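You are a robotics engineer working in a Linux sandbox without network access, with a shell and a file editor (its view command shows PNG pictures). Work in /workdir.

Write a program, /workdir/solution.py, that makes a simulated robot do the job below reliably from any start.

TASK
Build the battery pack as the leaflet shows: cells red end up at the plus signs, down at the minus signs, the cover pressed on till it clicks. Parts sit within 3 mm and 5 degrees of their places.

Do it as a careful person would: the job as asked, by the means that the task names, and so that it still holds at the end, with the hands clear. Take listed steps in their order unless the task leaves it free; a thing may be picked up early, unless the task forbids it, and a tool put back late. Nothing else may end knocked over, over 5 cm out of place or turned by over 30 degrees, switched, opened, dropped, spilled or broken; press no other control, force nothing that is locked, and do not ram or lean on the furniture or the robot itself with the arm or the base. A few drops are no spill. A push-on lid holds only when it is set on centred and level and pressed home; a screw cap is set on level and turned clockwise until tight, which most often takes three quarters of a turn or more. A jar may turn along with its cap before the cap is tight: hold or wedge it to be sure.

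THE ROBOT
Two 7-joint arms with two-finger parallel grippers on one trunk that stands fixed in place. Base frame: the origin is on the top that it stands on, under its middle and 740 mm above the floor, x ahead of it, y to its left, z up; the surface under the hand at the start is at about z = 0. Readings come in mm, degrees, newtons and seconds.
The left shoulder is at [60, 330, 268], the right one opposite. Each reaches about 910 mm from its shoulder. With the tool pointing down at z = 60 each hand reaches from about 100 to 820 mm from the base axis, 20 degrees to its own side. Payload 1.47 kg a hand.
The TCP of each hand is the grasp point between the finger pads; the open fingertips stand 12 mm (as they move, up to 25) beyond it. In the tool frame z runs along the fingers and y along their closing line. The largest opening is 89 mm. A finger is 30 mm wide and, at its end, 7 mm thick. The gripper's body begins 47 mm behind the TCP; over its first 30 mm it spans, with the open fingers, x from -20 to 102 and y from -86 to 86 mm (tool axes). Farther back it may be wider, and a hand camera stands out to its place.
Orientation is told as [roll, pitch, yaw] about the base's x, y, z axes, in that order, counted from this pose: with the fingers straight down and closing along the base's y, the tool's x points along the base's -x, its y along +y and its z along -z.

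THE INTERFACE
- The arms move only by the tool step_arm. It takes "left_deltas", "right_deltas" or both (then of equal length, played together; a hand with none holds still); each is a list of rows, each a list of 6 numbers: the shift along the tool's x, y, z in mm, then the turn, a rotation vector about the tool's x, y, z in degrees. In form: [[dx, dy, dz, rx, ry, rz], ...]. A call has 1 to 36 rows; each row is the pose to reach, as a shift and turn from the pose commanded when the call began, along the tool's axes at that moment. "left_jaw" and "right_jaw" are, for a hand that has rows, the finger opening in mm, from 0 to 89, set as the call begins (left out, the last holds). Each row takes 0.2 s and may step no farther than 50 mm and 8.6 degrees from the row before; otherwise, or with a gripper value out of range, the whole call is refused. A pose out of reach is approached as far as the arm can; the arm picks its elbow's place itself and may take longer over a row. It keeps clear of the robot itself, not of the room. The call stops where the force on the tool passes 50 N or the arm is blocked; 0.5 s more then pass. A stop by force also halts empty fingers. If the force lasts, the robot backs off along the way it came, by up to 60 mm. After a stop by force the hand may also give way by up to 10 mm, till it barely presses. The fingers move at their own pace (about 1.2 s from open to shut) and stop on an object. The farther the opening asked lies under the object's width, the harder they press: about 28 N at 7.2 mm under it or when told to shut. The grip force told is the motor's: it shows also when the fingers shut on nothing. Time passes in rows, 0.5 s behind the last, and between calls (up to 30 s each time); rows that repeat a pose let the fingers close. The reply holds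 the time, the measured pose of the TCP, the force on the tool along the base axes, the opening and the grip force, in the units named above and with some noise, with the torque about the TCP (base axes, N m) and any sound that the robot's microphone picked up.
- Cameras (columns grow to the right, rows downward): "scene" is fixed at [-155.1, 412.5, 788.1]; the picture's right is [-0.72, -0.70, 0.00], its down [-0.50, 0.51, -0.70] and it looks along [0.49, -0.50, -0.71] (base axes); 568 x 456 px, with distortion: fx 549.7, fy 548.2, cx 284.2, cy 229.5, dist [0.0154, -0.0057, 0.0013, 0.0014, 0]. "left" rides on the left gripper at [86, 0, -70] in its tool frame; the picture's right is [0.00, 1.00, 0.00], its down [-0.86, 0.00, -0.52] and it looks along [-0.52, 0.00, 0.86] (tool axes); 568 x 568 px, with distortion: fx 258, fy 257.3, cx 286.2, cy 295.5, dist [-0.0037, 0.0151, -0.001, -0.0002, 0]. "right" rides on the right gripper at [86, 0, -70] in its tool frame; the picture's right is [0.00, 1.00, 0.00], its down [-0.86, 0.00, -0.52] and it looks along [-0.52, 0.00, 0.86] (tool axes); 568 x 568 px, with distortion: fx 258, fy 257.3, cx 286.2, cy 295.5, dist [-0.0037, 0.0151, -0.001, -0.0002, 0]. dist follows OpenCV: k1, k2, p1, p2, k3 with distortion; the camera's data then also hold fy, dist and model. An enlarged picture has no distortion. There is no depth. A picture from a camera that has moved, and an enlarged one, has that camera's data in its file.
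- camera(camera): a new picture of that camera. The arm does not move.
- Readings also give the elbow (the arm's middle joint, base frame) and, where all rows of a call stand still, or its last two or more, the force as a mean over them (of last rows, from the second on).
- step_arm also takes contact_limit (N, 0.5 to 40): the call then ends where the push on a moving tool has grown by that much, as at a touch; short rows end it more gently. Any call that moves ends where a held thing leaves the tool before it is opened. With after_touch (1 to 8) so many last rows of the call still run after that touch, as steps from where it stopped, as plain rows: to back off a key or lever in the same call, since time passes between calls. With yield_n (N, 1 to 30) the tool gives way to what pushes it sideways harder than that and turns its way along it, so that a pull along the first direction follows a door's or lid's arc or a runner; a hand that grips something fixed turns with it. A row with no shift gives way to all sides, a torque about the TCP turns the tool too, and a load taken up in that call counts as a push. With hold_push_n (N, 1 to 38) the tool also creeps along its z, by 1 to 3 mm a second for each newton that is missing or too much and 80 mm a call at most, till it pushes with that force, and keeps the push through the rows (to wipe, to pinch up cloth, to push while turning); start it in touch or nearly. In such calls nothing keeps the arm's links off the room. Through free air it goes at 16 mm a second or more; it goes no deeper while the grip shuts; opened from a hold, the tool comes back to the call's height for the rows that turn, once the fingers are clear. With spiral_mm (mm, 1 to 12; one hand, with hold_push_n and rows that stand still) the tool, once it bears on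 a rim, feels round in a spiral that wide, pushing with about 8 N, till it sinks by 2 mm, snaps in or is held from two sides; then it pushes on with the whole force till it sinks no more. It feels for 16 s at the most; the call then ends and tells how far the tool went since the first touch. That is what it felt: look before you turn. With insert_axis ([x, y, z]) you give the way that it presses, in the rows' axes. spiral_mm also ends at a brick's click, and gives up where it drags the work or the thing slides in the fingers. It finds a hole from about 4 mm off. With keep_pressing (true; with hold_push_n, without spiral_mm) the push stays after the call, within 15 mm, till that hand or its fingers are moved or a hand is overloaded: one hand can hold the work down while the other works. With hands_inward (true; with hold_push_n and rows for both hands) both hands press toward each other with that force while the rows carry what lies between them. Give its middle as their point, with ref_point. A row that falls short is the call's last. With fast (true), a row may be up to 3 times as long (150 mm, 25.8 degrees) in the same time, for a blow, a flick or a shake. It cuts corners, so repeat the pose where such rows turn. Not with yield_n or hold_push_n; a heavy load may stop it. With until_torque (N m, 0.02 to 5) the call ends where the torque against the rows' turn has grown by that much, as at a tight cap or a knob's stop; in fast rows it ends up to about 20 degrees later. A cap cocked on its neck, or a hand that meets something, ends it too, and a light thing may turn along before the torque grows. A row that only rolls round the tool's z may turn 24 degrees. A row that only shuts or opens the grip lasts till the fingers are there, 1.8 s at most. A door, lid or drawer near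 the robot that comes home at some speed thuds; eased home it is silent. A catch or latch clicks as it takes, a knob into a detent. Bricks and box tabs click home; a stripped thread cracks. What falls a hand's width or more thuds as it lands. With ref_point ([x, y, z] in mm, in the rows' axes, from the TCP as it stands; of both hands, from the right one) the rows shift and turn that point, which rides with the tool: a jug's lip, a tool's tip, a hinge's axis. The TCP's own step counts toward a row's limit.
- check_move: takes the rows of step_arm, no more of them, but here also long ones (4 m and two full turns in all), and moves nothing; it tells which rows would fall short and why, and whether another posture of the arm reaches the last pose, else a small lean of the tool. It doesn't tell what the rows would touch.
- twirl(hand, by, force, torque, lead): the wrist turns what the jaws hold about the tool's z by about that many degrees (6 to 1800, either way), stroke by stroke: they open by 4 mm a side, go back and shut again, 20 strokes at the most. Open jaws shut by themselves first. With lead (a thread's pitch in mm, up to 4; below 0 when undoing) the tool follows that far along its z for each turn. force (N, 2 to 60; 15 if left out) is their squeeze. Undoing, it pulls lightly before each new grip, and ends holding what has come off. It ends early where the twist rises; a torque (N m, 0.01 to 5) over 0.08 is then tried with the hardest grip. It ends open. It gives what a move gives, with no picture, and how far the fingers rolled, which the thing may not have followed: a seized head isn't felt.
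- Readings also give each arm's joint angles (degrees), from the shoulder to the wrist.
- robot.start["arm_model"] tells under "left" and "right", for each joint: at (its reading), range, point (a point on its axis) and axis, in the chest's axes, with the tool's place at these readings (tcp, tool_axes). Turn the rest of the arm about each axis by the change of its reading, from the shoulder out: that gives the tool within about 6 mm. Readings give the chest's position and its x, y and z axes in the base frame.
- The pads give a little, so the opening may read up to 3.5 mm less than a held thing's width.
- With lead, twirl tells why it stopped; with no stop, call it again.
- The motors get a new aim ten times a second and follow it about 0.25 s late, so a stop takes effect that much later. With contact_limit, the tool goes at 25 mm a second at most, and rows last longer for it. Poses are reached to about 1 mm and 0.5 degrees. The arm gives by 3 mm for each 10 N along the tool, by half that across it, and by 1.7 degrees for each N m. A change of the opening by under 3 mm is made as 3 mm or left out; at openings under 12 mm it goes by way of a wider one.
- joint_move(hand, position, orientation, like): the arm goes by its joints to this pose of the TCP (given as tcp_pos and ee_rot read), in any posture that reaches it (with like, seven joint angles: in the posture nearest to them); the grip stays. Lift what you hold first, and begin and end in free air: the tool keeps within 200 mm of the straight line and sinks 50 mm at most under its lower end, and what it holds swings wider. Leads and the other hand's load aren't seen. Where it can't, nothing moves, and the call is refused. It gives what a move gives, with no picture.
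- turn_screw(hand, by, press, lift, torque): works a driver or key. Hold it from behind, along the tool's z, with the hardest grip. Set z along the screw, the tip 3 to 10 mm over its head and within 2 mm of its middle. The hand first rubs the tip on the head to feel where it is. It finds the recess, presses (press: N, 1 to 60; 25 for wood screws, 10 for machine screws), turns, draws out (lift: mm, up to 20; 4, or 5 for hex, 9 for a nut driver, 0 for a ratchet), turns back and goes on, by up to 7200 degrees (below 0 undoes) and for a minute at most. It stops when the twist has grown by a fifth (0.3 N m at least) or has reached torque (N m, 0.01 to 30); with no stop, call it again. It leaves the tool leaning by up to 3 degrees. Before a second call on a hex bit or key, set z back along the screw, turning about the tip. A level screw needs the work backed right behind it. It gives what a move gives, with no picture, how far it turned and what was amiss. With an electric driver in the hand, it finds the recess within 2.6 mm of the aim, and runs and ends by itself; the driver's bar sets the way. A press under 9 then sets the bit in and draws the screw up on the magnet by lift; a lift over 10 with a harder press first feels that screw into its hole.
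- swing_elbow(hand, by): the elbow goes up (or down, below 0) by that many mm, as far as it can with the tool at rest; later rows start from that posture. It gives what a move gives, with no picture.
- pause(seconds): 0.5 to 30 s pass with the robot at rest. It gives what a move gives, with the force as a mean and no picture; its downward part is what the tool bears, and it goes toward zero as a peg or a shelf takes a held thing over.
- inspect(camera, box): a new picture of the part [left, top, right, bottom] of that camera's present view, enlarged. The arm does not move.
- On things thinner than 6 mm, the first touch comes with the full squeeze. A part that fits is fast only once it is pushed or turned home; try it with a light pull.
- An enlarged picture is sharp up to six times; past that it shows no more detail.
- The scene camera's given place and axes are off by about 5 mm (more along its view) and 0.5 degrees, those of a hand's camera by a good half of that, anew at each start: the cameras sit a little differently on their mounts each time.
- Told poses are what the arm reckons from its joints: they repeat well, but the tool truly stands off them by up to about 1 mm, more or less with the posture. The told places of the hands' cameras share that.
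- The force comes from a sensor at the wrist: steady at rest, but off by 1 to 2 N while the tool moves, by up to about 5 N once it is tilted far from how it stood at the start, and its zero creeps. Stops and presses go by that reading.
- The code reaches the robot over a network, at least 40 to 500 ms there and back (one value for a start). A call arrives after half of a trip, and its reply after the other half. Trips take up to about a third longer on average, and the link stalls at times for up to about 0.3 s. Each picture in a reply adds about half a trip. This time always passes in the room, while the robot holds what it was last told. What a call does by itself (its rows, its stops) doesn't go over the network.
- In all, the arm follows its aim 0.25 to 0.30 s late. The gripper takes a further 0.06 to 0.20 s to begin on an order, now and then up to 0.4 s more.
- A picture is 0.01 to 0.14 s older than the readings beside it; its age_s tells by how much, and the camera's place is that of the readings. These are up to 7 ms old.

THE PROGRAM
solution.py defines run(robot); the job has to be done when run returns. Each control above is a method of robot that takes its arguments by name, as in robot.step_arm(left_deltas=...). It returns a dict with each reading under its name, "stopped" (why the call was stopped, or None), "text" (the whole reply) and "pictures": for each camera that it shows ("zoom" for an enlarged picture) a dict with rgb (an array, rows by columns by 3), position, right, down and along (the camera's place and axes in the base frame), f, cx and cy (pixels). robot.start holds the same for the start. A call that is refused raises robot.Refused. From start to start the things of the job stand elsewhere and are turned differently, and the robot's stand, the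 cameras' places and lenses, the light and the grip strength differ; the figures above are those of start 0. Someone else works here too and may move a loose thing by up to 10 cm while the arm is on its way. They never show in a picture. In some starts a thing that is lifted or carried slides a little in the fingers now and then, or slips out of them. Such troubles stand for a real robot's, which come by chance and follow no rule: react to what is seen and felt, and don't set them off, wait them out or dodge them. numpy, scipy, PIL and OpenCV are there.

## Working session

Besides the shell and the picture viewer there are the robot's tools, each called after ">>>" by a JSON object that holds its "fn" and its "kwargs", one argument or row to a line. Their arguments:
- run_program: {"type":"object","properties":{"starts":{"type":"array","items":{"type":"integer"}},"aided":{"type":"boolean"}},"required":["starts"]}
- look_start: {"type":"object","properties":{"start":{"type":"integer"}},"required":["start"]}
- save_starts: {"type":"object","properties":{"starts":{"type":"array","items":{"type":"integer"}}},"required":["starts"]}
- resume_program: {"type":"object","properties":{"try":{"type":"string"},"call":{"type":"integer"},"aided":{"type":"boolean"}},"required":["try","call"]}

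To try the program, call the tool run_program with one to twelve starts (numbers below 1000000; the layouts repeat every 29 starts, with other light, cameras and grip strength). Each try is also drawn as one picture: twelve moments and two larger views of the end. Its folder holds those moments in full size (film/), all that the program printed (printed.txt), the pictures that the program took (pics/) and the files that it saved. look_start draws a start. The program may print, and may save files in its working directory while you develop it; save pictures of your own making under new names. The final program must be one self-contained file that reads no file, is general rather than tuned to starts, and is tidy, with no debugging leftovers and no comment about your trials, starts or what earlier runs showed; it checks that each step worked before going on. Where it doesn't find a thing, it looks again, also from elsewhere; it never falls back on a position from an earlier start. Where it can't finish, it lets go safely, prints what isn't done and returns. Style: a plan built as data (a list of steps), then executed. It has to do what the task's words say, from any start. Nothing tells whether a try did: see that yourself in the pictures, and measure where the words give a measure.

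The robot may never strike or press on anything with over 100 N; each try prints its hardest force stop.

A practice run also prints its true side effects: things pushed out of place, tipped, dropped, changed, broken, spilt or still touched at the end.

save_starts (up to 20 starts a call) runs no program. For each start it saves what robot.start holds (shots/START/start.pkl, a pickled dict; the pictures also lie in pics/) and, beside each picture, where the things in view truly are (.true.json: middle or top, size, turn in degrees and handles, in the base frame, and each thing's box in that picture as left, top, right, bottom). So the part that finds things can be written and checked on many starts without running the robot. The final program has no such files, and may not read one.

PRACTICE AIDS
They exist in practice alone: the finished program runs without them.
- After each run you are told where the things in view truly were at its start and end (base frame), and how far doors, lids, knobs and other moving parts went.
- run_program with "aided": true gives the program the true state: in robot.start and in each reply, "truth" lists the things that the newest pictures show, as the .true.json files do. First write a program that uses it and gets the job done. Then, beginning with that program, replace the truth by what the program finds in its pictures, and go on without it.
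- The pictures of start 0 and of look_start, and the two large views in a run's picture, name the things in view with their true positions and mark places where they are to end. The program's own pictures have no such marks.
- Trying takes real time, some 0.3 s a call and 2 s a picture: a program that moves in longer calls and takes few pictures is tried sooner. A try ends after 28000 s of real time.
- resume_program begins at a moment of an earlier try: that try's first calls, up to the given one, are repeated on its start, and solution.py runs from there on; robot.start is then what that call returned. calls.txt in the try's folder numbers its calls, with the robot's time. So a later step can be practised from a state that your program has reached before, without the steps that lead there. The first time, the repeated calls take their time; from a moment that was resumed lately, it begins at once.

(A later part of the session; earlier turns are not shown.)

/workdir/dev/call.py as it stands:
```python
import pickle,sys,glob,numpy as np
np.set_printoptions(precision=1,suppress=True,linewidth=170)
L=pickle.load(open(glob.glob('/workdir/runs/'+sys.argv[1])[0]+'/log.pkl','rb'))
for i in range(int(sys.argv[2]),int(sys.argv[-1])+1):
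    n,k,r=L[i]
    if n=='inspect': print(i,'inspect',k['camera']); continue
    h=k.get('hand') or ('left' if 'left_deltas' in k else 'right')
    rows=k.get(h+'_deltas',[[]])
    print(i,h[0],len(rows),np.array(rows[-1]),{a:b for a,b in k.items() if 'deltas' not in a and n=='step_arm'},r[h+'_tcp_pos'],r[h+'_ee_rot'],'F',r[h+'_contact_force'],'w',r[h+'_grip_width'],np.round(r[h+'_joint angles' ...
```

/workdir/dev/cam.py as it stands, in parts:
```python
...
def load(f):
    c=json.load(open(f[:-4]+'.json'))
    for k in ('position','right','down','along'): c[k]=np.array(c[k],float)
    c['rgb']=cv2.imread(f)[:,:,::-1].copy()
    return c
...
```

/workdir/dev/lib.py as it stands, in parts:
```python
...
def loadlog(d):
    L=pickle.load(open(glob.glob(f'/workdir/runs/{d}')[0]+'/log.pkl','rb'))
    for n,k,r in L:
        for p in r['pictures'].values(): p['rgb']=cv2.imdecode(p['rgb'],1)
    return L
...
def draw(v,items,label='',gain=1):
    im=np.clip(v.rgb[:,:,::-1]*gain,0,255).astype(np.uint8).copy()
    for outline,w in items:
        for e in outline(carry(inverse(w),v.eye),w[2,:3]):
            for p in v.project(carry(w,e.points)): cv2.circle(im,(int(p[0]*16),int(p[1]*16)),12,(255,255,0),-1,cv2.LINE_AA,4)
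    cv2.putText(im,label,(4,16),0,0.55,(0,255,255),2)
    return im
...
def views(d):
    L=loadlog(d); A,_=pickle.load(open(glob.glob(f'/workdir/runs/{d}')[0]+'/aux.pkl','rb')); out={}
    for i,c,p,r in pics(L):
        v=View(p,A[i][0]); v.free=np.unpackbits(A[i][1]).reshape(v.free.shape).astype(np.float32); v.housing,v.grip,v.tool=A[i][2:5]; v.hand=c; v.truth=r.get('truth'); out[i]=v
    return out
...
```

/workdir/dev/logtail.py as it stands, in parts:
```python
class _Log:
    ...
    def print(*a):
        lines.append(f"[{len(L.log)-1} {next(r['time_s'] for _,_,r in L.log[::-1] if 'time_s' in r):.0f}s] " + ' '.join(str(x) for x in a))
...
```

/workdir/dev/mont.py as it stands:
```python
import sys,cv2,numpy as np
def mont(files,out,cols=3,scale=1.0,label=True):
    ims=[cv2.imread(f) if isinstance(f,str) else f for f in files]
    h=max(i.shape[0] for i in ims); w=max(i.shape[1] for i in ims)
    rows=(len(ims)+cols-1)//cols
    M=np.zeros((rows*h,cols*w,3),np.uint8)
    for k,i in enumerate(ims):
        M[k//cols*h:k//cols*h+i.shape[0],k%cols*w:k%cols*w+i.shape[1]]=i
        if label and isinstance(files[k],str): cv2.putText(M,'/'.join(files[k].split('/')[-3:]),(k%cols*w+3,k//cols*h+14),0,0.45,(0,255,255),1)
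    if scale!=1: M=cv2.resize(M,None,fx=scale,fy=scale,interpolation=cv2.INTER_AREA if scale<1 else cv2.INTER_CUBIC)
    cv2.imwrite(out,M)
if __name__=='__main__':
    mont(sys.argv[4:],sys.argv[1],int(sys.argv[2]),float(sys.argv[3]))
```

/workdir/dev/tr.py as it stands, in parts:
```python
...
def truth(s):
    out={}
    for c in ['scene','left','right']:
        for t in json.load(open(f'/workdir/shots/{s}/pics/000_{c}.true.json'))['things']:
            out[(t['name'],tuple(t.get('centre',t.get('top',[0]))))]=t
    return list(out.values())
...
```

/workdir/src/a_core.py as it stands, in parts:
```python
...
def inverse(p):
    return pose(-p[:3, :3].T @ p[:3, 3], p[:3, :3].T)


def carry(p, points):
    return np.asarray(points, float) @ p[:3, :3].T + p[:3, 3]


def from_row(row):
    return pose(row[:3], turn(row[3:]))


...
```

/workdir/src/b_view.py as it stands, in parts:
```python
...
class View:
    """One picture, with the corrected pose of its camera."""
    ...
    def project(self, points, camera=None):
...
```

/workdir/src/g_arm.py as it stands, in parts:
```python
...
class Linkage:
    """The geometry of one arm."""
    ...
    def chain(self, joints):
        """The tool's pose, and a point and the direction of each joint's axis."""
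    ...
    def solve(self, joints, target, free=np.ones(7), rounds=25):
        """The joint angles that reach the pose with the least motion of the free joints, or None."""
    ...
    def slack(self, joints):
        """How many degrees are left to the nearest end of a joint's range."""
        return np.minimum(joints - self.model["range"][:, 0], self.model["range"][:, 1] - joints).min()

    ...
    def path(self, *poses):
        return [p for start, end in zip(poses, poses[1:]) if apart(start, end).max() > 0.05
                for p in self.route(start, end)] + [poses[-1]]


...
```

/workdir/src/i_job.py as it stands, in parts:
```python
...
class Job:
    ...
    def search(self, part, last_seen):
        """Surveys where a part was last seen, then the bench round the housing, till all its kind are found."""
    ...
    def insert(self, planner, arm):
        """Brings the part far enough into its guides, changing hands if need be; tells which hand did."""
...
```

View /workdir/runs/015_start9/film.png

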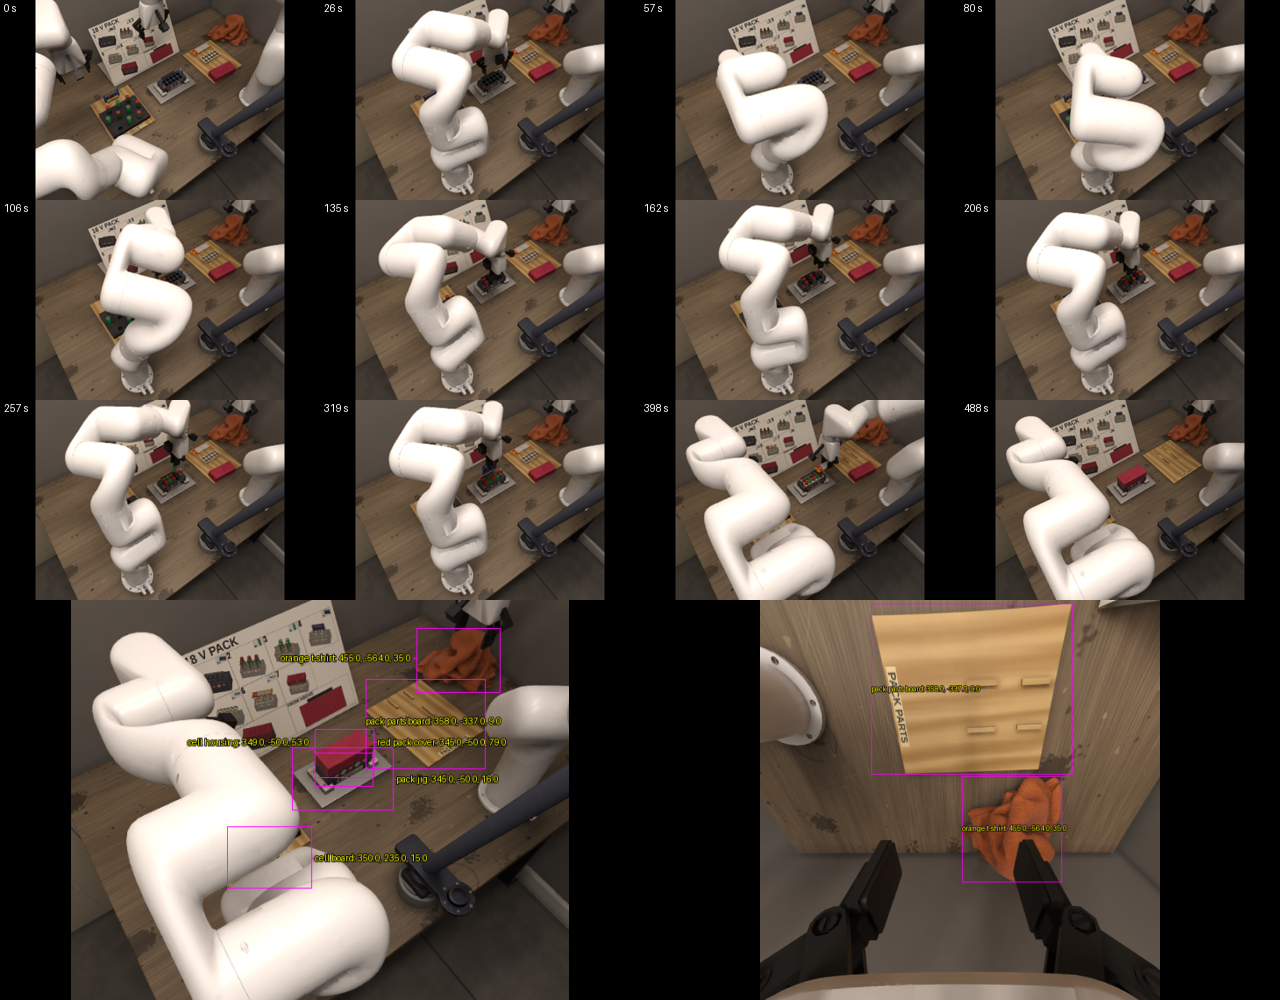

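```bash
cd /workdir/dev && cat > el.py <<'E'
import pickle,sys,glob,numpy as np
np.set_printoptions(precision=0,suppress=True,linewidth=170)
L=pickle.load(open(glob.glob('/workdir/runs/'+sys.argv[1])[0]+'/log.pkl','rb'))
for i in range(int(sys.argv[2]),int(sys.argv[-1])+1):
    n,k,r=L[i]
    if n=='inspect': continue
    h=k.get('hand') or ('left' if 'left_deltas' in k else 'right')
    print(i,n[:5],h[0],len(k.get(h+'_deltas',[])),np.array(r[h+'_tcp_pos']),np.array(r[h+'_ee_rot']),np.array(r[h+'_joint angles']),'elbow',np.array(r[h+'_elbow']), (r['stopped'] or '')[:30])
E
python3 el.py 015_start9 241 249; python3 el.py 015_start14 280 292; python3 - <<'E'
import pickle,numpy as np
L=pickle.load(open('/workdir/runs/015_start9/log.pkl','rb'))
m=L[0][2]['arm_model']['right']
for k in m: print(k,np.round(m[k],2).tolist())
E
grep -h "hardest press" ../runs/015*/printed.txt ../runs/015*/calls.txt | sort | uniq -c | head; ls ../runs/015_start9; cat ../runs/015_start9/printed.txt | tail
```

```text
241 step_ r 3 [340. -50. 147.] [ -0.   0. -90.] [ -4. -12.  48. 140.  12.  49. -54.] elbow [  38. -289.  562.] 
242 step_ r 8 [319. -71. 185.] [   0.    0. -135.] [ -8. -27.  50. 141.  23.  59. -19.] elbow [ -35. -276.  545.] 
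244 step_ r 12 [ 256. -307.   76.] [ -2.  -8. -93.] [ -2. -43.  23. 178.  11.  48. -81.] elbow [-104. -302.  515.] 
246 step_ r 10 [ 256. -312.   40.] [ -0.  -8. -93.] [ 61. -60. -69. 176. -71.  68. -28.] elbow [ -13. -567.  433.] 
247 step_ r 1 [ 256. -312.   41.] [  0.  -8. -93.] [ 61. -60. -69. 176. -71.  68. -28.] elbow [ -15. -567.  432.] 
248 step_ r 6 [ 256. -312.   63.] [  0.  -8. -93.] [ 59. -65. -62. 175. -65.  73. -31.] elbow [ -30. -572.  416.] 
249 step_ r 6 [ 256. -310.  117.] [  1.  -7. -94.] [ 58. -72. -49. 172. -51.  83. -34.] elbow [ -47. -580.  389.] stopped in row 4 (right hand):
280 step_ r 8 [268.  78. 185.] [   0.    0. -135.] [ 13.   1.  50. 124.  -1.  56.  19.] elbow [  89. -282.  560.] 
282 step_ r 1 [268.  78. 185.] [   0.    0. -135.] [ 13.   1.  50. 124.  -1.  56.  18.] elbow [  89. -282.  560.] 
283 joint r 0 [268.  78. 185.] [   0.    0. -135.] [ 13.   1.  50. 124.  -1.  56.  18.] elbow [  89. -282.  560.] 
284 step_ r 11 [ 190. -137.   78.] [ -0.  -0. -91.] [ 34. -37.  28. 174.  25.  42. -50.] elbow [ -68. -388.  531.] 
286 step_ r 10 [ 192. -137.   40.] [ -0.  -0. -91.] [ 34. -25.  31. 175.  26.  29. -50.] elbow [ -22. -352.  553.] 
287 step_ r 1 [ 192. -137.   40.] [  0.   0. -91.] [ 34. -25.  31. 175.  26.  29. -50.] elbow [ -23. -353.  553.] 
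288 step_ r 6 [ 192. -136.   62.] [ -0.   0. -91.] [ 34. -32.  29. 174.  25.  37. -50.] elbow [ -50. -374.  541.] 
289 step_ r 6 [ 190. -138.  162.] [ -0.  -1. -91.] [ 29. -51.  26. 165.  22.  66. -52.] elbow [-125. -408.  488.] stopped in row 6 (right hand):
290 step_ r 2 [ 190. -138.  171.] [ -0.  -1. -91.] [ 29. -52.  25. 164.  21.  68. -52.] elbow [-127. -409.  486.] 
291 joint r 0 [ 190. -138.  171.] [ -0.  -0. -91.] [ 25. -54.  29. 164.  25.  69. -56.] elbow [-142. -396.  477.] 
292 step_ r 7 [294.  13. 140.] [  0.  -0. -90.] [  7.  -5.  49. 136.   5.  47. -37.] elbow [  65. -290.  563.] 
at [25.17, 6.01, 13.16, 101.13, -1.43, 73.02, -141.32]
range [[-175.0, 175.0], [-116.0, 118.0], [-175.0, 175.0], [-3.0, 181.0], [-175.0, 175.0], [-95.0, 178.0], [-175.0, 175.0]]
point [[60.0, -330.0, 0.0], [60.0, -330.0, 0.0], [87.8, -317.0, 291.4], [128.7, -284.5, 286.1], [403.3, -67.2, 260.2], [403.3, -67.2, 260.2], [462.6, -19.7, 163.2]]
axis [[0.0, 0.0, 1.0], [-0.43, 0.9, 0.0], [0.09, 0.04, 0.99], [-0.62, 0.78, 0.02], [0.75, 0.6, -0.29], [-0.62, 0.78, -0.0], [0.0, 0.0, -1.0]]
aux.pkl
calls.txt
film
film.png
log.pkl
log.txt
pics
printed.txt
solution.py
[282 485s] Done: cover pressed on.Traceback (most recent call last):
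  File "<stdin>", line 4, in <module>
    return _wrapfunc(a, 'round', decimals=decimals, out=out)
    return _wrapit(obj, method, *args, **kwds)
    result = getattr(arr, method)(*args, **kwds)
numpy._core._exceptions._UFuncOutputCastingError: Cannot cast ufunc 'multiply' output from dtype('float64') to dtype('bool') with casting rule 'same_kind'
```

```bash
cd /workdir/dev && cat lib.py | head -50; cat > t20.py <<'E'
from lib import *
import pickle,glob
np.set_printoptions(precision=0,suppress=True,linewidth=170)
rows=[]
for d in sorted(glob.glob('/workdir/runs/015*')+glob.glob('/workdir/runs/013*')):
    L=pickle.load(open(d+'/log.pkl','rb')); st=L[0][2]; last=dict(st)
    arms={n:Linkage(st,n,s) for n,s in (('left',1),('right',-1))}
    for i,(n,k,r) in enumerate(L):
        if n=='step_arm':
            h='left' if 'left_deltas' in k else 'right'; a=arms[h]
            j=np.array(last[h+'_joint angles']); t0=a.chain(j)[0]; j0=j
            if not r['stopped'] and len(k[h+'_deltas'])>1:
                m4=j[3]; sl=a.slack(j)
                for row in k[h+'_deltas']:
                    j=a.solve(j,t0@from_row(np.array(row)))
                    if j is None: break
                    m4=max(m4,j[3]); sl=min(sl,a.slack(j))
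                if j is not None:
                    ja=np.array(r[h+'_joint angles'])
                    e=np.linalg.norm(a.chain(j)[1][3]-a.chain(ja)[1][3])
                    rows.append((e,m4,sl,d[-11:],i,h,j0,j,ja))
        last.update(r)
E=np.array([r[:3] for r in rows])
for lo,hi in ((0,150),(150,160),(160,168),(168,172),(172,175),(175,177),(177,179),(179,200)):
    s=(E[:,1]>=lo)&(E[:,1]<hi)
    if s.any(): print(lo,hi,s.sum(),np.percentile(E[s,0],[50,90,99,100]))
for r in sorted(rows,key=lambda r:-r[0])[:14]: print(round(r[0]),round(r[1]),round(r[2]),*r[3:])
E
python3 t20.py
```

```text
import glob
exec(''.join(open(f).read() for f in sorted(glob.glob('/workdir/src/*.py'))))
np.set_printoptions(precision=2,suppress=True,linewidth=170)
import pickle
from mont import mont
def loadlog(d):
    L=pickle.load(open(glob.glob(f'/workdir/runs/{d}')[0]+'/log.pkl','rb'))
    for n,k,r in L:
        for p in r['pictures'].values(): p['rgb']=cv2.imdecode(p['rgb'],1)
    return L
def pics(L): return [(i,k.get('camera'),p,r) for i,(n,k,r) in enumerate(L) if i for p in r['pictures'].values()]
def meas(r,h): return pose(r[h+'_tcp_pos'],Rotation.from_euler('xyz',r[h+'_ee_rot'],degrees=True).as_matrix()@POINT_DOWN)
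def draw(v,items,label='',gain=1):
    im=np.clip(v.rgb[:,:,::-1]*gain,0,255).astype(np.uint8).copy()
    for outline,w in items:
        for e in outline(carry(inverse(w),v.eye),w[2,:3]):
            for p in v.project(carry(w,e.points)): cv2.circle(im,(int(p[0]*16),int(p[1]*16)),12,(255,255,0),-1,cv2.LINE_AA,4)
    cv2.putText(im,label,(4,16),0,0.55,(0,255,255),2)
    return im
DBG=print
def views(d):
    L=loadlog(d); A,_=pickle.load(open(glob.glob(f'/workdir/runs/{d}')[0]+'/aux.pkl','rb')); out={}
    for i,c,p,r in pics(L):
        v=View(p,A[i][0]); v.free=np.unpackbits(A[i][1]).reshape(v.free.shape).astype(np.float32); v.housing,v.grip,v.tool=A[i][2:5]; v.hand=c; v.truth=r.get('truth'); out[i]=v
    return out
def crop(v,items,c,half=45,k=4,label=''):
    p=v.project(np.array([c],float))[0].astype(int)
    a=np.pad(np.clip(v.rgb[...,::-1]*1.3,0,255),((400,400),(400,400),(0,0)))
    p=np.clip(p,-100,660)
    im=cv2.resize(a[p[1]+400-half:p[1]+400+half,p[0]+400-half:p[0]+400+half].astype(np.uint8),None,fx=k,fy=k)
    for outline,w in items:
        for e in outline(carry(inverse(w),v.eye),w[2,:3]):
            for q in (v.project(carry(w,e.points))-p+half+.5)*k: cv2.circle(im,(int(q[0]),int(q[1])),1,(255,255,0),-1)
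    cv2.putText(im,label,(4,16),0,0.5,(0,255,255),1)
    return im
0 150 1349 [  1.   5.  16. 144.]
150 160 606 [ 2.  4. 12. 20.]
160 168 288 [  2.   7.  13. 299.]
168 172 110 [ 2.  4. 39. 58.]
172 175 65 [ 3.  8. 38. 76.]
175 177 47 [ 2.  6. 58. 75.]
177 179 47 [ 2. 15. 49. 51.]
179 200 24 [  1.  35. 236. 290.]
299 161 20 /013_start3 171 left [ -7.  20.  65. 119. -22.  53. -21.] [-18. -36.  45. 161.  32.  52. -91.] [-102.   44.  124.  159.  -43.   58.  -32.]
290 182 -1 /015_start9 246 right [ -2. -43.  23. 178.  11.  48. -81.] [ -4. -34.  24. 182.  12.  33. -80.] [ 61. -60. -69. 176. -71.  68. -28.]
144 147 34 015_start18 137 left [-25. -16.  58. 147.  19.  44. -73.] [-14.  17.  73. 117. -19.  60. -22.] [-59. -16. 108. 117.  18.  60. -49.]
76 172 9 015_start15 121 left [-15. -64.  49. 170.  46.  70. -97.] [-15. -59.  54. 172.  51.  64. -98.] [ -3. -50.  41. 174.  38.  54. -88.]
75 175 6 /015_start4 89 left [-23. -19.  64. 141.  42.  45. -78.] [ -2. -69.  48. 175.  32.  77. -69.] [  9. -60.  35. 176.  20.  70. -58.]
63 125 -12 015_start19 113 right [ -61.   -4.   77.  125. -176.  -56.  104.] [ -55.    5.   86.  125. -187.  -54.  126.] [ -69.   -9.   90.  125. -169.  -55.  105.]
58 169 12 013_start16 105 left [-68. -42.  65. 168.  30.  66. 138.] [-76. -35.  74. 169.  30.  60. 141.] [-68. -25.  61. 170.  18.  56. 151.]
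53 179 2 /015_start5 91 left [  6. -60.  38. 176.  21.  71. -60.] [  8. -57.  40. 179.  24.  64. -59.] [ 17. -52.  26. 180.  12.  61. -50.]
51 179 2 /015_start9 99 left [ -1. -60.  36. 175.  24.  76. -39.] [  1. -57.  39. 179.  27.  70. -38.] [ 10. -52.  26. 179.  17.  66. -30.]
47 177 4 /015_start3 52 left [ 14. -59.  38. 175.  36.  63. -73.] [ 15. -52.  42. 177.  41.  54. -73.] [ 23. -48.  31. 178.  30.  49. -66.]
45 180 1 /015_start4 91 left [  9. -60.  35. 176.  20.  70. -58.] [ 10. -57.  37. 180.  22.  64. -58.] [ 18. -53.  25. 180.  11.  62. -50.]
42 168 13 015_start14 80 left [ -28.  -40.   59.  168.   48.   47. -101.] [ -32.  -32.   67.  168.   50.   37. -102.] [-24. -25.  56. 170.  39.  32. -94.]
40 137 44 /015_start9 256 right [-27. -65.  68. 130.  54.  96. -26.] [-27. -68.  81. 137.  64.  87. -29.] [-26. -60.  82. 137.  60.  80. -26.]
39 119 62 015_start19 373 left [-17. -15.  71. 119.  16.  66. -42.] [-21.  26.  79. 105. -27.  72. -24.] [-16.  18.  69. 105. -18.  69. -31.]
```

```bash
cd /workdir/dev && ls ../runs/015_start9/film; head -3 ../runs/015_start9/calls.txt | cut -c1-200; cat mont.py; cat > t21.py <<'E'
from lib import *
import sys,re
d='015_start9'
L=loadlog(d); st=L[0][2]; v=View(st['pictures']['scene'])
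arms={n:Linkage(st,n,s) for n,s in (('left',1),('right',-1))}
def spheres(a,j):
    tool,p,ax=a.chain(j)
    knee=p[4]-ax[4]*((p[4]-p[3])@ax[4])
    return [(p[1],50),(p[1]+60*ax[1],50),(p[2]-110*ax[2],48),(p[3],46),(p[3]-60*ax[3],46),(p[3]+60*ax[3],46),(knee+150*ax[4],42),(p[4],40),(p[4]-50*ax[5],40),(p[4]+50*ax[5],40)]
ims=[]
T=np.array([r.get('time_s',-1) for _,_,r in L])
for f in sorted(glob.glob(f'/workdir/runs/{d}/film/*.png')):
    print(f[-30:],end=' ')
E
python3 t21.py
```

```text
00_0s.png
01_26s.png
02_57s.png
03_80s.png
04_106s.png
05_135s.png
06_162s.png
07_206s.png
08_257s.png
09_319s.png
10_398s.png
11_488s.png
1 3.3 s joint_move
2 6.0 s joint_move
3 9.9 s step_arm
import sys,cv2,numpy as np
def mont(files,out,cols=3,scale=1.0,label=True):
    ims=[cv2.imread(f) if isinstance(f,str) else f for f in files]
    h=max(i.shape[0] for i in ims); w=max(i.shape[1] for i in ims)
    rows=(len(ims)+cols-1)//cols
    M=np.zeros((rows*h,cols*w,3),np.uint8)
    for k,i in enumerate(ims):
        M[k//cols*h:k//cols*h+i.shape[0],k%cols*w:k%cols*w+i.shape[1]]=i
        if label and isinstance(files[k],str): cv2.putText(M,'/'.join(files[k].split('/')[-3:]),(k%cols*w+3,k//cols*h+14),0,0.45,(0,255,255),1)
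    if scale!=1: M=cv2.resize(M,None,fx=scale,fy=scale,interpolation=cv2.INTER_AREA if scale<1 else cv2.INTER_CUBIC)
    cv2.imwrite(out,M)
if __name__=='__main__':
    mont(sys.argv[4:],sys.argv[1],int(sys.argv[2]),float(sys.argv[3]))
runs/015_start9/film/00_0s.png uns/015_start9/film/01_26s.png uns/015_start9/film/02_57s.png uns/015_start9/film/03_80s.png ns/015_start9/film/04_106s.png ns/015_start9/film/05_135s.png ns/015_start9/film/06_162s.png ns/015_start9/film/07_206s.png ns/015_start9/film/08_257s.png ns/015_start9/film/09_319s.png ns/015_start9/film/10_398s.png ns/015_start9/film/11_488s.png 
```

```bash
cd /workdir/dev && cat > t21.py <<'E'
from lib import *
import sys,re
ims=[]
def spheres(a,j):
    tool,p,ax=a.chain(j)
    knee=p[4]-ax[4]*((p[4]-p[3])@ax[4])
    return [(p[1]+60*ax[1],50,(255,0,0)),(p[3],46,(0,255,0)),(p[3]-60*ax[3],46,(255,0,255)),(p[3]+60*ax[3],46,(0,0,255)),(knee+190*ax[4],42,(0,255,0)),(p[4],40,(255,255,0))]
for d in ('015_start9','015_start14','015_start4'):
  L=pickle.load(open(f'/workdir/runs/{d}/log.pkl','rb')); st=L[0][2]
  p=dict(st['pictures']['scene']); p['rgb']=cv2.imdecode(p['rgb'],1); v=View(p)
  arms={n:Linkage(st,n,s) for n,s in (('left',1),('right',-1))}
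  R=[r for _,_,r in L if 'left_joint angles' in r]; T=np.array([r['time_s'] for r in R])
  for f in sorted(glob.glob(f'/workdir/runs/{d}/film/*.png')):
    t=float(re.findall(r'_(\d+)s',f)[-1]); i=min(np.searchsorted(T,t),len(T)-1)
    if max(np.abs(np.array(R[i][h+'_joint angles'])-R[max(i-1,0)][h+'_joint angles']).max() for h in arms)>4: continue
    im=cv2.imread(f); s=im.shape[1]/568
    for h,a in arms.items():
        for c,r,col in spheres(a,np.array(R[i][h+'_joint angles'])):
            q=v.project(c[None])[0]*s; z=carry(inverse(v.camera),c[None])[0,2]
            if z>60: cv2.circle(im,(int(q[0]),int(q[1])),int(r*549/z*s),col,2)
    ims.append(im)
print(len(ims),ims[0].shape)
mont(ims[:9],'/workdir/view/a.png',3,0.75*568/ims[0].shape[1])
E
python3 t21.py
```

```text
8 (400, 640, 3)
```

View /workdir/view/a.png

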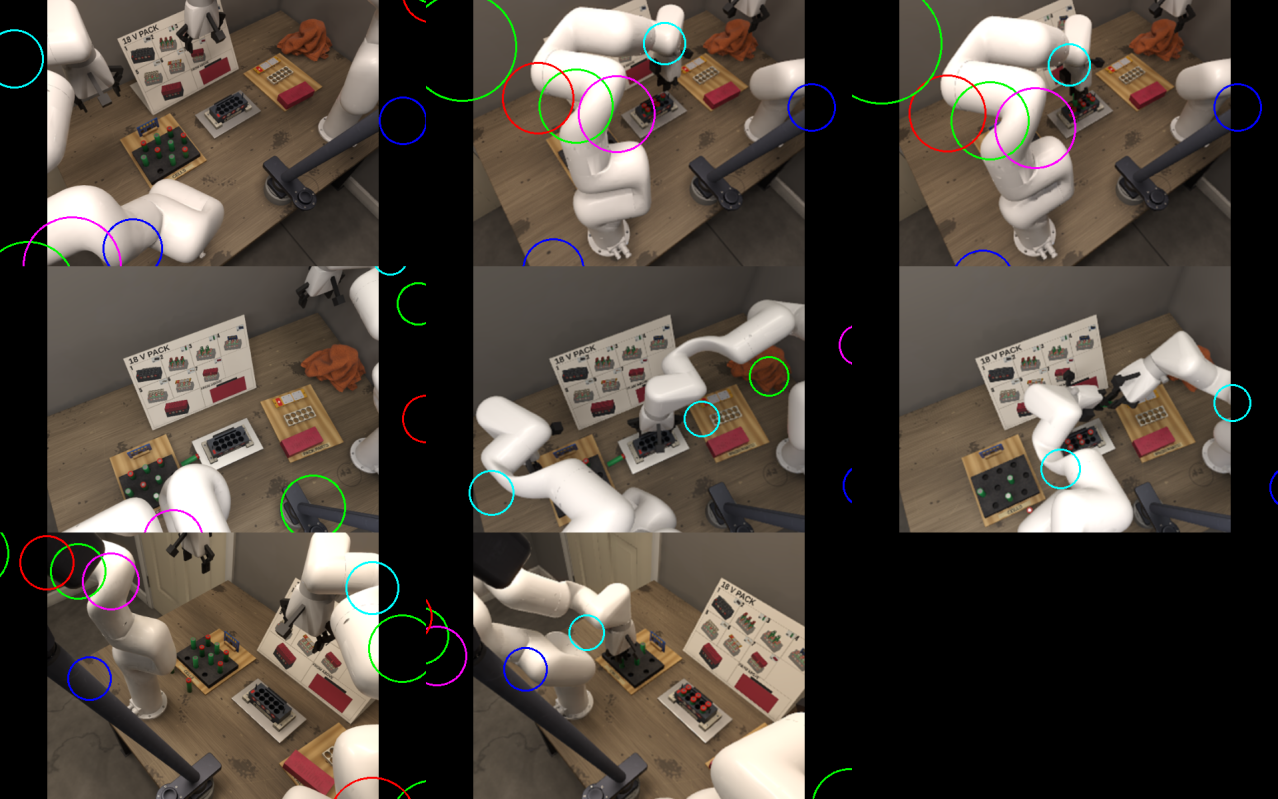

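```bash
cd /workdir/dev && sed -i 's/im=cv2.imread(f); s=im.shape\[1\]\/568/im=cv2.imread(f)[:,71:569].copy(); s=400\/456/; s/(knee+190\*ax\[4\],42/(knee+0.4*(p[4]-knee),42/' t21.py && python3 t21.py; python3 - <<'E'
import pickle,numpy as np
L=pickle.load(open('/workdir/runs/015_start9/log.pkl','rb'))
m=L[0][2]['arm_model']['left']
for k in m: print(k,m[k])
E
```

```text
8 (400, 498, 3)
at [60.88, -38.11, -48.21, 127.29, -27.72, 81.45, -156.08]
range [[-175.0, 175.0], [-116.0, 118.0], [-175.0, 175.0], [-3.0, 181.0], [-175.0, 175.0], [-95.0, 178.0], [-175.0, 175.0]]
point [[60.0, 330.0, 0.0], [60.0, 330.0, 0.0], [-28.0, 488.0, 230.6], [19.6, 483.0, 252.2], [353.0, 373.9, 268.8], [353.0, 373.9, 268.8], [422.3, 343.0, 171.7]]
axis [[0.0, 0.0, -1.0], [0.8736, 0.4866, 0.0], [0.3003, -0.5391, -0.7869], [0.2967, 0.8368, -0.4601], [-0.9031, 0.4024, 0.1496], [0.407, 0.9134, -0.0002], [0.0009, -0.0002, 1.0]]
slides [False, False, False, False, False, False, False]
tcp [422.2, 343.0, 21.9]
tool_axes [[-1.0, 0.0016, 0.0009], [0.0016, 1.0, 0.0002], [-0.0009, 0.0002, -1.0]]
```

View /workdir/view/a.png

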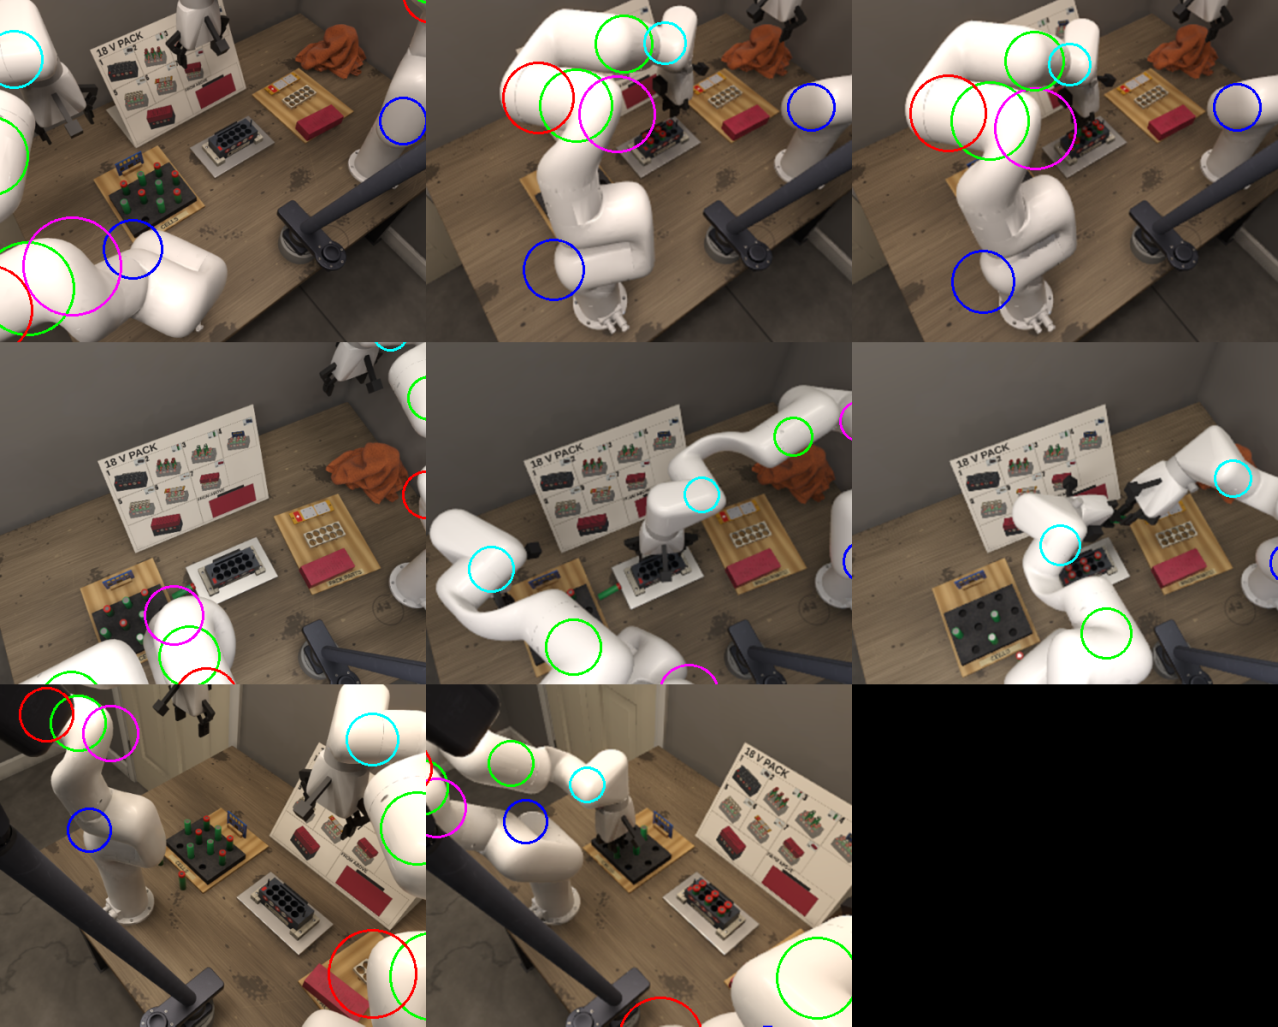

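```bash
cd /workdir/dev && cat > t22.py <<'E'
from lib import *
np.set_printoptions(precision=0,suppress=True,linewidth=170)
rows=[]
def spheres(a,j):
    tool,p,ax=a.chain(j)
    knee=p[4]-ax[4]*((p[4]-p[3])@ax[4]); o=a.side*ax[3]
    return np.array([p[3],p[3]+62*o,knee+40*o+0.1*(p[4]-knee),knee+0.35*(p[4]-knee),p[4]])
for d in sorted(glob.glob('/workdir/runs/01[0-5]*')):
    try: L=pickle.load(open(d+'/log.pkl','rb')); S=pickle.load(open(d+'/aux.pkl','rb'))[1]
    except Exception: continue
    st=L[0][2]
    if 'arm_model' not in st or not S: continue
    hy=list(S.values())[0]['housing'][1,3]; a=Linkage(st,'right',-1)
    for i,(n,k,r) in enumerate(L):
        if 'right_joint angles' in r and (i==0 or 'right_deltas' in k or k.get('hand')=='right'):
            j=np.array(r['right_joint angles']); g=spheres(a,j)[:,1]-(hy-606)
            rows.append((g.min(),g,d[-11:],i,round(hy),j,(r.get('stopped') or '')[30:75]))
for r in sorted(rows,key=lambda r:r[0])[:22]: print(*r[1:])
E
python3 t22.py; python3 - <<'E'
import sys; sys.path.insert(0,'/workdir/dev')
from tr import *
import numpy as np
o=[]
for s in range(29):
    t=truth(s)
    print(s,type(t)) if s==0 else 0
    break
E
cat tr.py
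```

```text
[ 76.  42.  55. 142. 315.] /015_start9 249 -50 [ 58. -72. -49. 172. -51.  83. -34.]  the arm was blocked (forearm on something ou
[ 76.  43.  54. 142. 313.] /015_start9 250 -50 [ 58. -74. -44. 169. -46.  86. -35.]  the arm was blocked (forearm on something ou
[ 77.  43.  54. 141. 309.] /015_start9 251 -50 [ 58. -75. -38. 166. -41.  90. -36.]  the arm was blocked (forearm on something ou
[ 77.  43.  54. 140. 309.] /015_start9 252 -50 [ 59. -74. -36. 163. -38.  92. -36.] 
[ 77.  43.  54. 141. 309.] /015_start9 253 -50 [ 59. -74. -36. 163. -38.  92. -36.] 
[ 83.  48.  60. 147. 314.] /015_start9 248 -50 [ 59. -65. -62. 175. -65.  73. -31.] 
[ 89.  52.  64. 150. 313.] /015_start9 247 -50 [ 61. -60. -69. 176. -71.  68. -28.] 
[ 89.  53.  64. 150. 313.] /015_start9 246 -50 [ 61. -60. -69. 176. -71.  68. -28.] 
[ 97.  57. 129. 203. 326.] 015_start14 290 99 [ 29. -52.  25. 164.  21.  68. -52.] 
[ 99.  58. 132. 205. 326.] 015_start14 289 99 [ 29. -51.  26. 165.  22.  66. -52.]  the arm was blocked (forearm on something ou
[111.  69. 143. 213. 327.] 015_start14 291 99 [ 25. -54.  29. 164.  25.  69. -56.] 
[119.  87. 171. 228. 322.] 015_start14 284 99 [ 34. -37.  28. 174.  25.  42. -50.] 
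[153. 102. 165. 233. 322.] 015_start14 123 99 [  22.  -29.   14.  154.   68.   46. -101.] 
[133. 102. 187. 239. 323.] 015_start14 288 99 [ 34. -32.  29. 174.  25.  37. -50.] 
[167. 106. 142. 195. 232.] 015_start14 303 99 [  6. -38.   6. 143.   4.  75. -80.] 
[169. 109. 145. 198. 234.] 015_start14 112 99 [  6. -38.   7. 143.   4.  75. -80.] 
[170. 109. 145. 198. 234.] 015_start14 104 99 [  5. -38.   7. 143.   4.  75. -80.] 
[164. 113. 172. 246. 354.] 013_start16 66 50 [  36.  -31.   -1.  154.   57.   43. -168.] 
[169. 114. 172. 231. 293.] 015_start14 212 99 [  14.  -27.   15.  157.   86.   55. -120.] 
[179. 121. 161. 226. 294.] 013_start16 57 50 [  18.  -41.    1.  151.   50.   63. -166.] 
[154. 126. 211. 255. 323.] 015_start14 287 99 [ 34. -25.  31. 175.  26.  29. -50.] 
[154. 126. 211. 255. 323.] 015_start14 286 99 [ 34. -25.  31. 175.  26.  29. -50.] 
0 <class 'list'>
import json,glob,pickle
def truth(s):
    out={}
    for c in ['scene','left','right']:
        for t in json.load(open(f'/workdir/shots/{s}/pics/000_{c}.true.json'))['things']:
            out[(t['name'],tuple(t.get('centre',t.get('top',[0]))))]=t
    return list(out.values())
def start(s): return pickle.load(open(f'/workdir/shots/{s}/start.pkl','rb'))
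if __name__=='__main__':
  for s in range(31):
    T=truth(s); d=start(s)
    print('==',s,d['left_tcp_pos'],d['right_tcp_pos'],d['chest position'],d['pictures']['scene']['position'])
    cells=[t for t in T if 'cell' == t['name'].split()[-1]]
    print('  ',cells[0]['name'],len(cells),cells[0]['size'],' '.join(f"{t['centre'][0]:.0f},{t['centre'][1]:.0f},{t['centre'][2]:.0f}/{t['tilt']}" for t in cells))
    for t in T:
        if t not in cells: print('  ',t['name'],[int(x) for x in t['centre']],[int(x) for x in t['size']],t['yaw'],t['tilt'],end=';')
    print()
```

```bash
cd /workdir/dev && cat > t23.py <<'E'
from lib import *
import sys
V=views(sys.argv[1]); idx=[i for i in V if int(sys.argv[2])<=i<=int(sys.argv[3])]
print(idx)
mont([draw(V[i],[],str(i),1.2) for i in idx],'/workdir/view/a.png',int(sys.argv[4]),float(sys.argv[5]))
E
python3 t23.py 015_start19 207 228 3 0.75; python3 call.py 015_start19 209 213 | cut -c1-200
```

```text
[208, 216, 218, 223, 225, 227]
209 r 6 [ 0.6 -0.2 20.9  0.   0.1  0.1] {'contact_limit': 5} [376.3, -426.8, 45.0] [-0.2, 0.0, -92.9] F [0.0, -0.5, 0.1] w 60.0 [  -9   -4   -8  157   -1   27 -103] 
210 r 1 [0. 0. 0. 0. 0. 0.] {'right_jaw': 0.0} [376.2, -426.8, 45.1] [-0.2, 0.0, -92.9] F [0.1, -0.3, 0.1] w 43.9 [  -9   -4   -8  157   -1   27 -103] 
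211 r 6 [  0.  -0. -22.  -0.  -0.  -0.] {'contact_limit': 12} [376.4, -427.6, 67.4] [-0.2, 0.0, -92.9] F [0.1, -0.2, 0.0] w 43.9 [  -9   -8   -8  157   -2   32 -103] 
212 r 10 [190.9 -41.2 -67.9   0.    0.1  -2.5] {} [344.1, -234.3, 134.9] [-0.2, 0.2, -90.1] F [0.4, -0.4, -0.1] w 31.2 [  6 -27  13 158   8  48 -78] stopped in row 10 (right hand): the held thing left
213 r 1 [0. 0. 0. 0. 0. 0.] {'right_jaw': 39.2} [343.9, -234.3, 134.7] [-0.2, 0.2, -90.1] F [0.0, -0.2, -0.1] w 38.9 [  6 -27  13 158   8  48 -78] 
```

View /workdir/view/a.png

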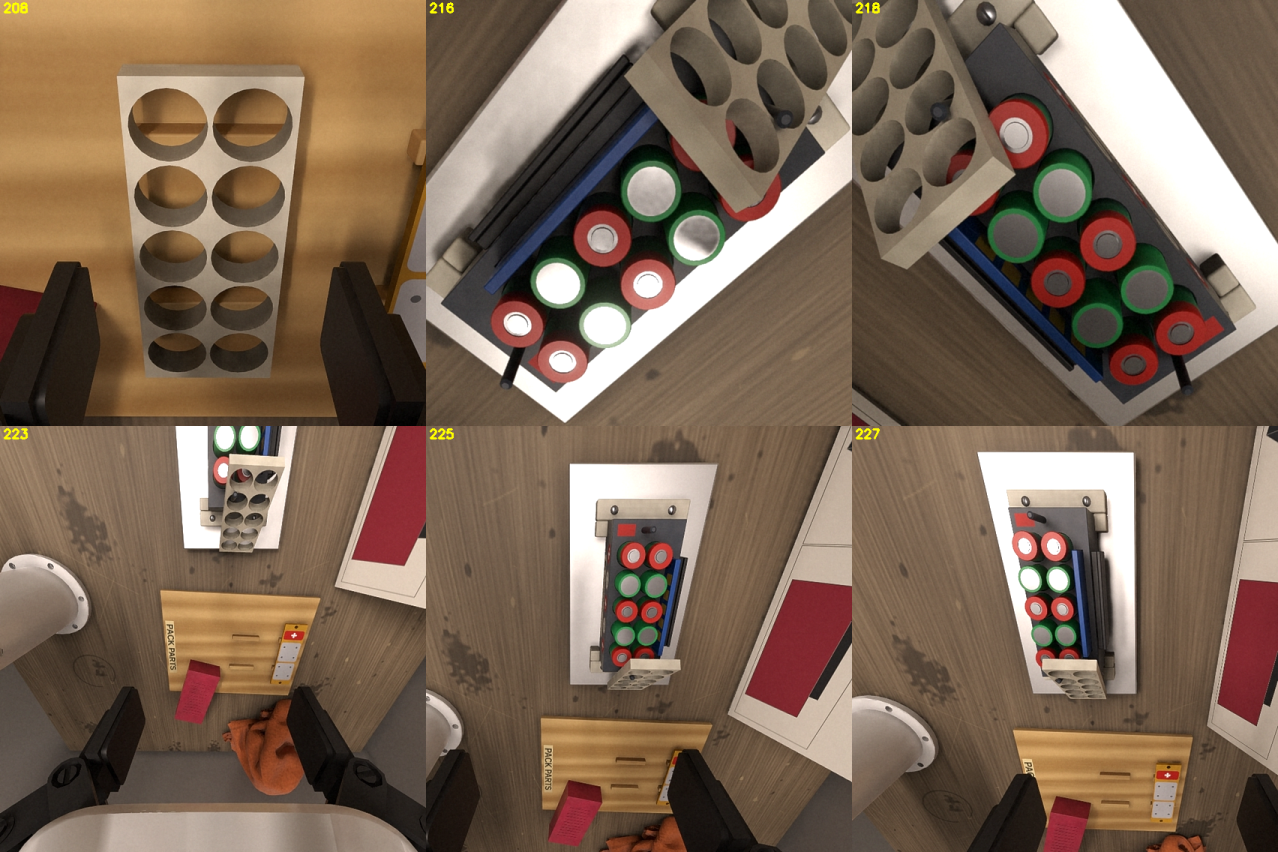

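```bash
cd /workdir/runs && python3 - <<'E'
import re,glob,numpy as np
for d in sorted(glob.glob('01[35]*')):
    o=[]
    for l in open(d+'/log.txt'):
        m=re.search(r'^\[(\d+).*in hand ([\d.]+) \[(.*)\]',l)
        if m:
            v=np.array(m[3].split(),float)
            if np.abs(v[:3]).max()>1.6 or abs(v[4])>3 or float(m[2])<0.5: o.append(f"{m[1]}:{m[2]}:{v[0]:.0f},{v[2]:.0f},{v[4]:.0f}")
    print(d,' '.join(o))
E
```

```text
013_start1 177:1.0:0,2,0
013_start14 
013_start16 123:0.66:-0,1,-6
013_start2 
013_start3 219:0.27:-0,5,-15 223:0.24:-1,6,-1
013_start9 56:0.6:0,1,-6 154:0.56:-0,4,6
015_start14 
015_start15 
015_start18 
015_start19 
015_start22 
015_start28 
015_start3 
015_start4 
015_start5 
015_start6 
015_start7 
015_start9 
```

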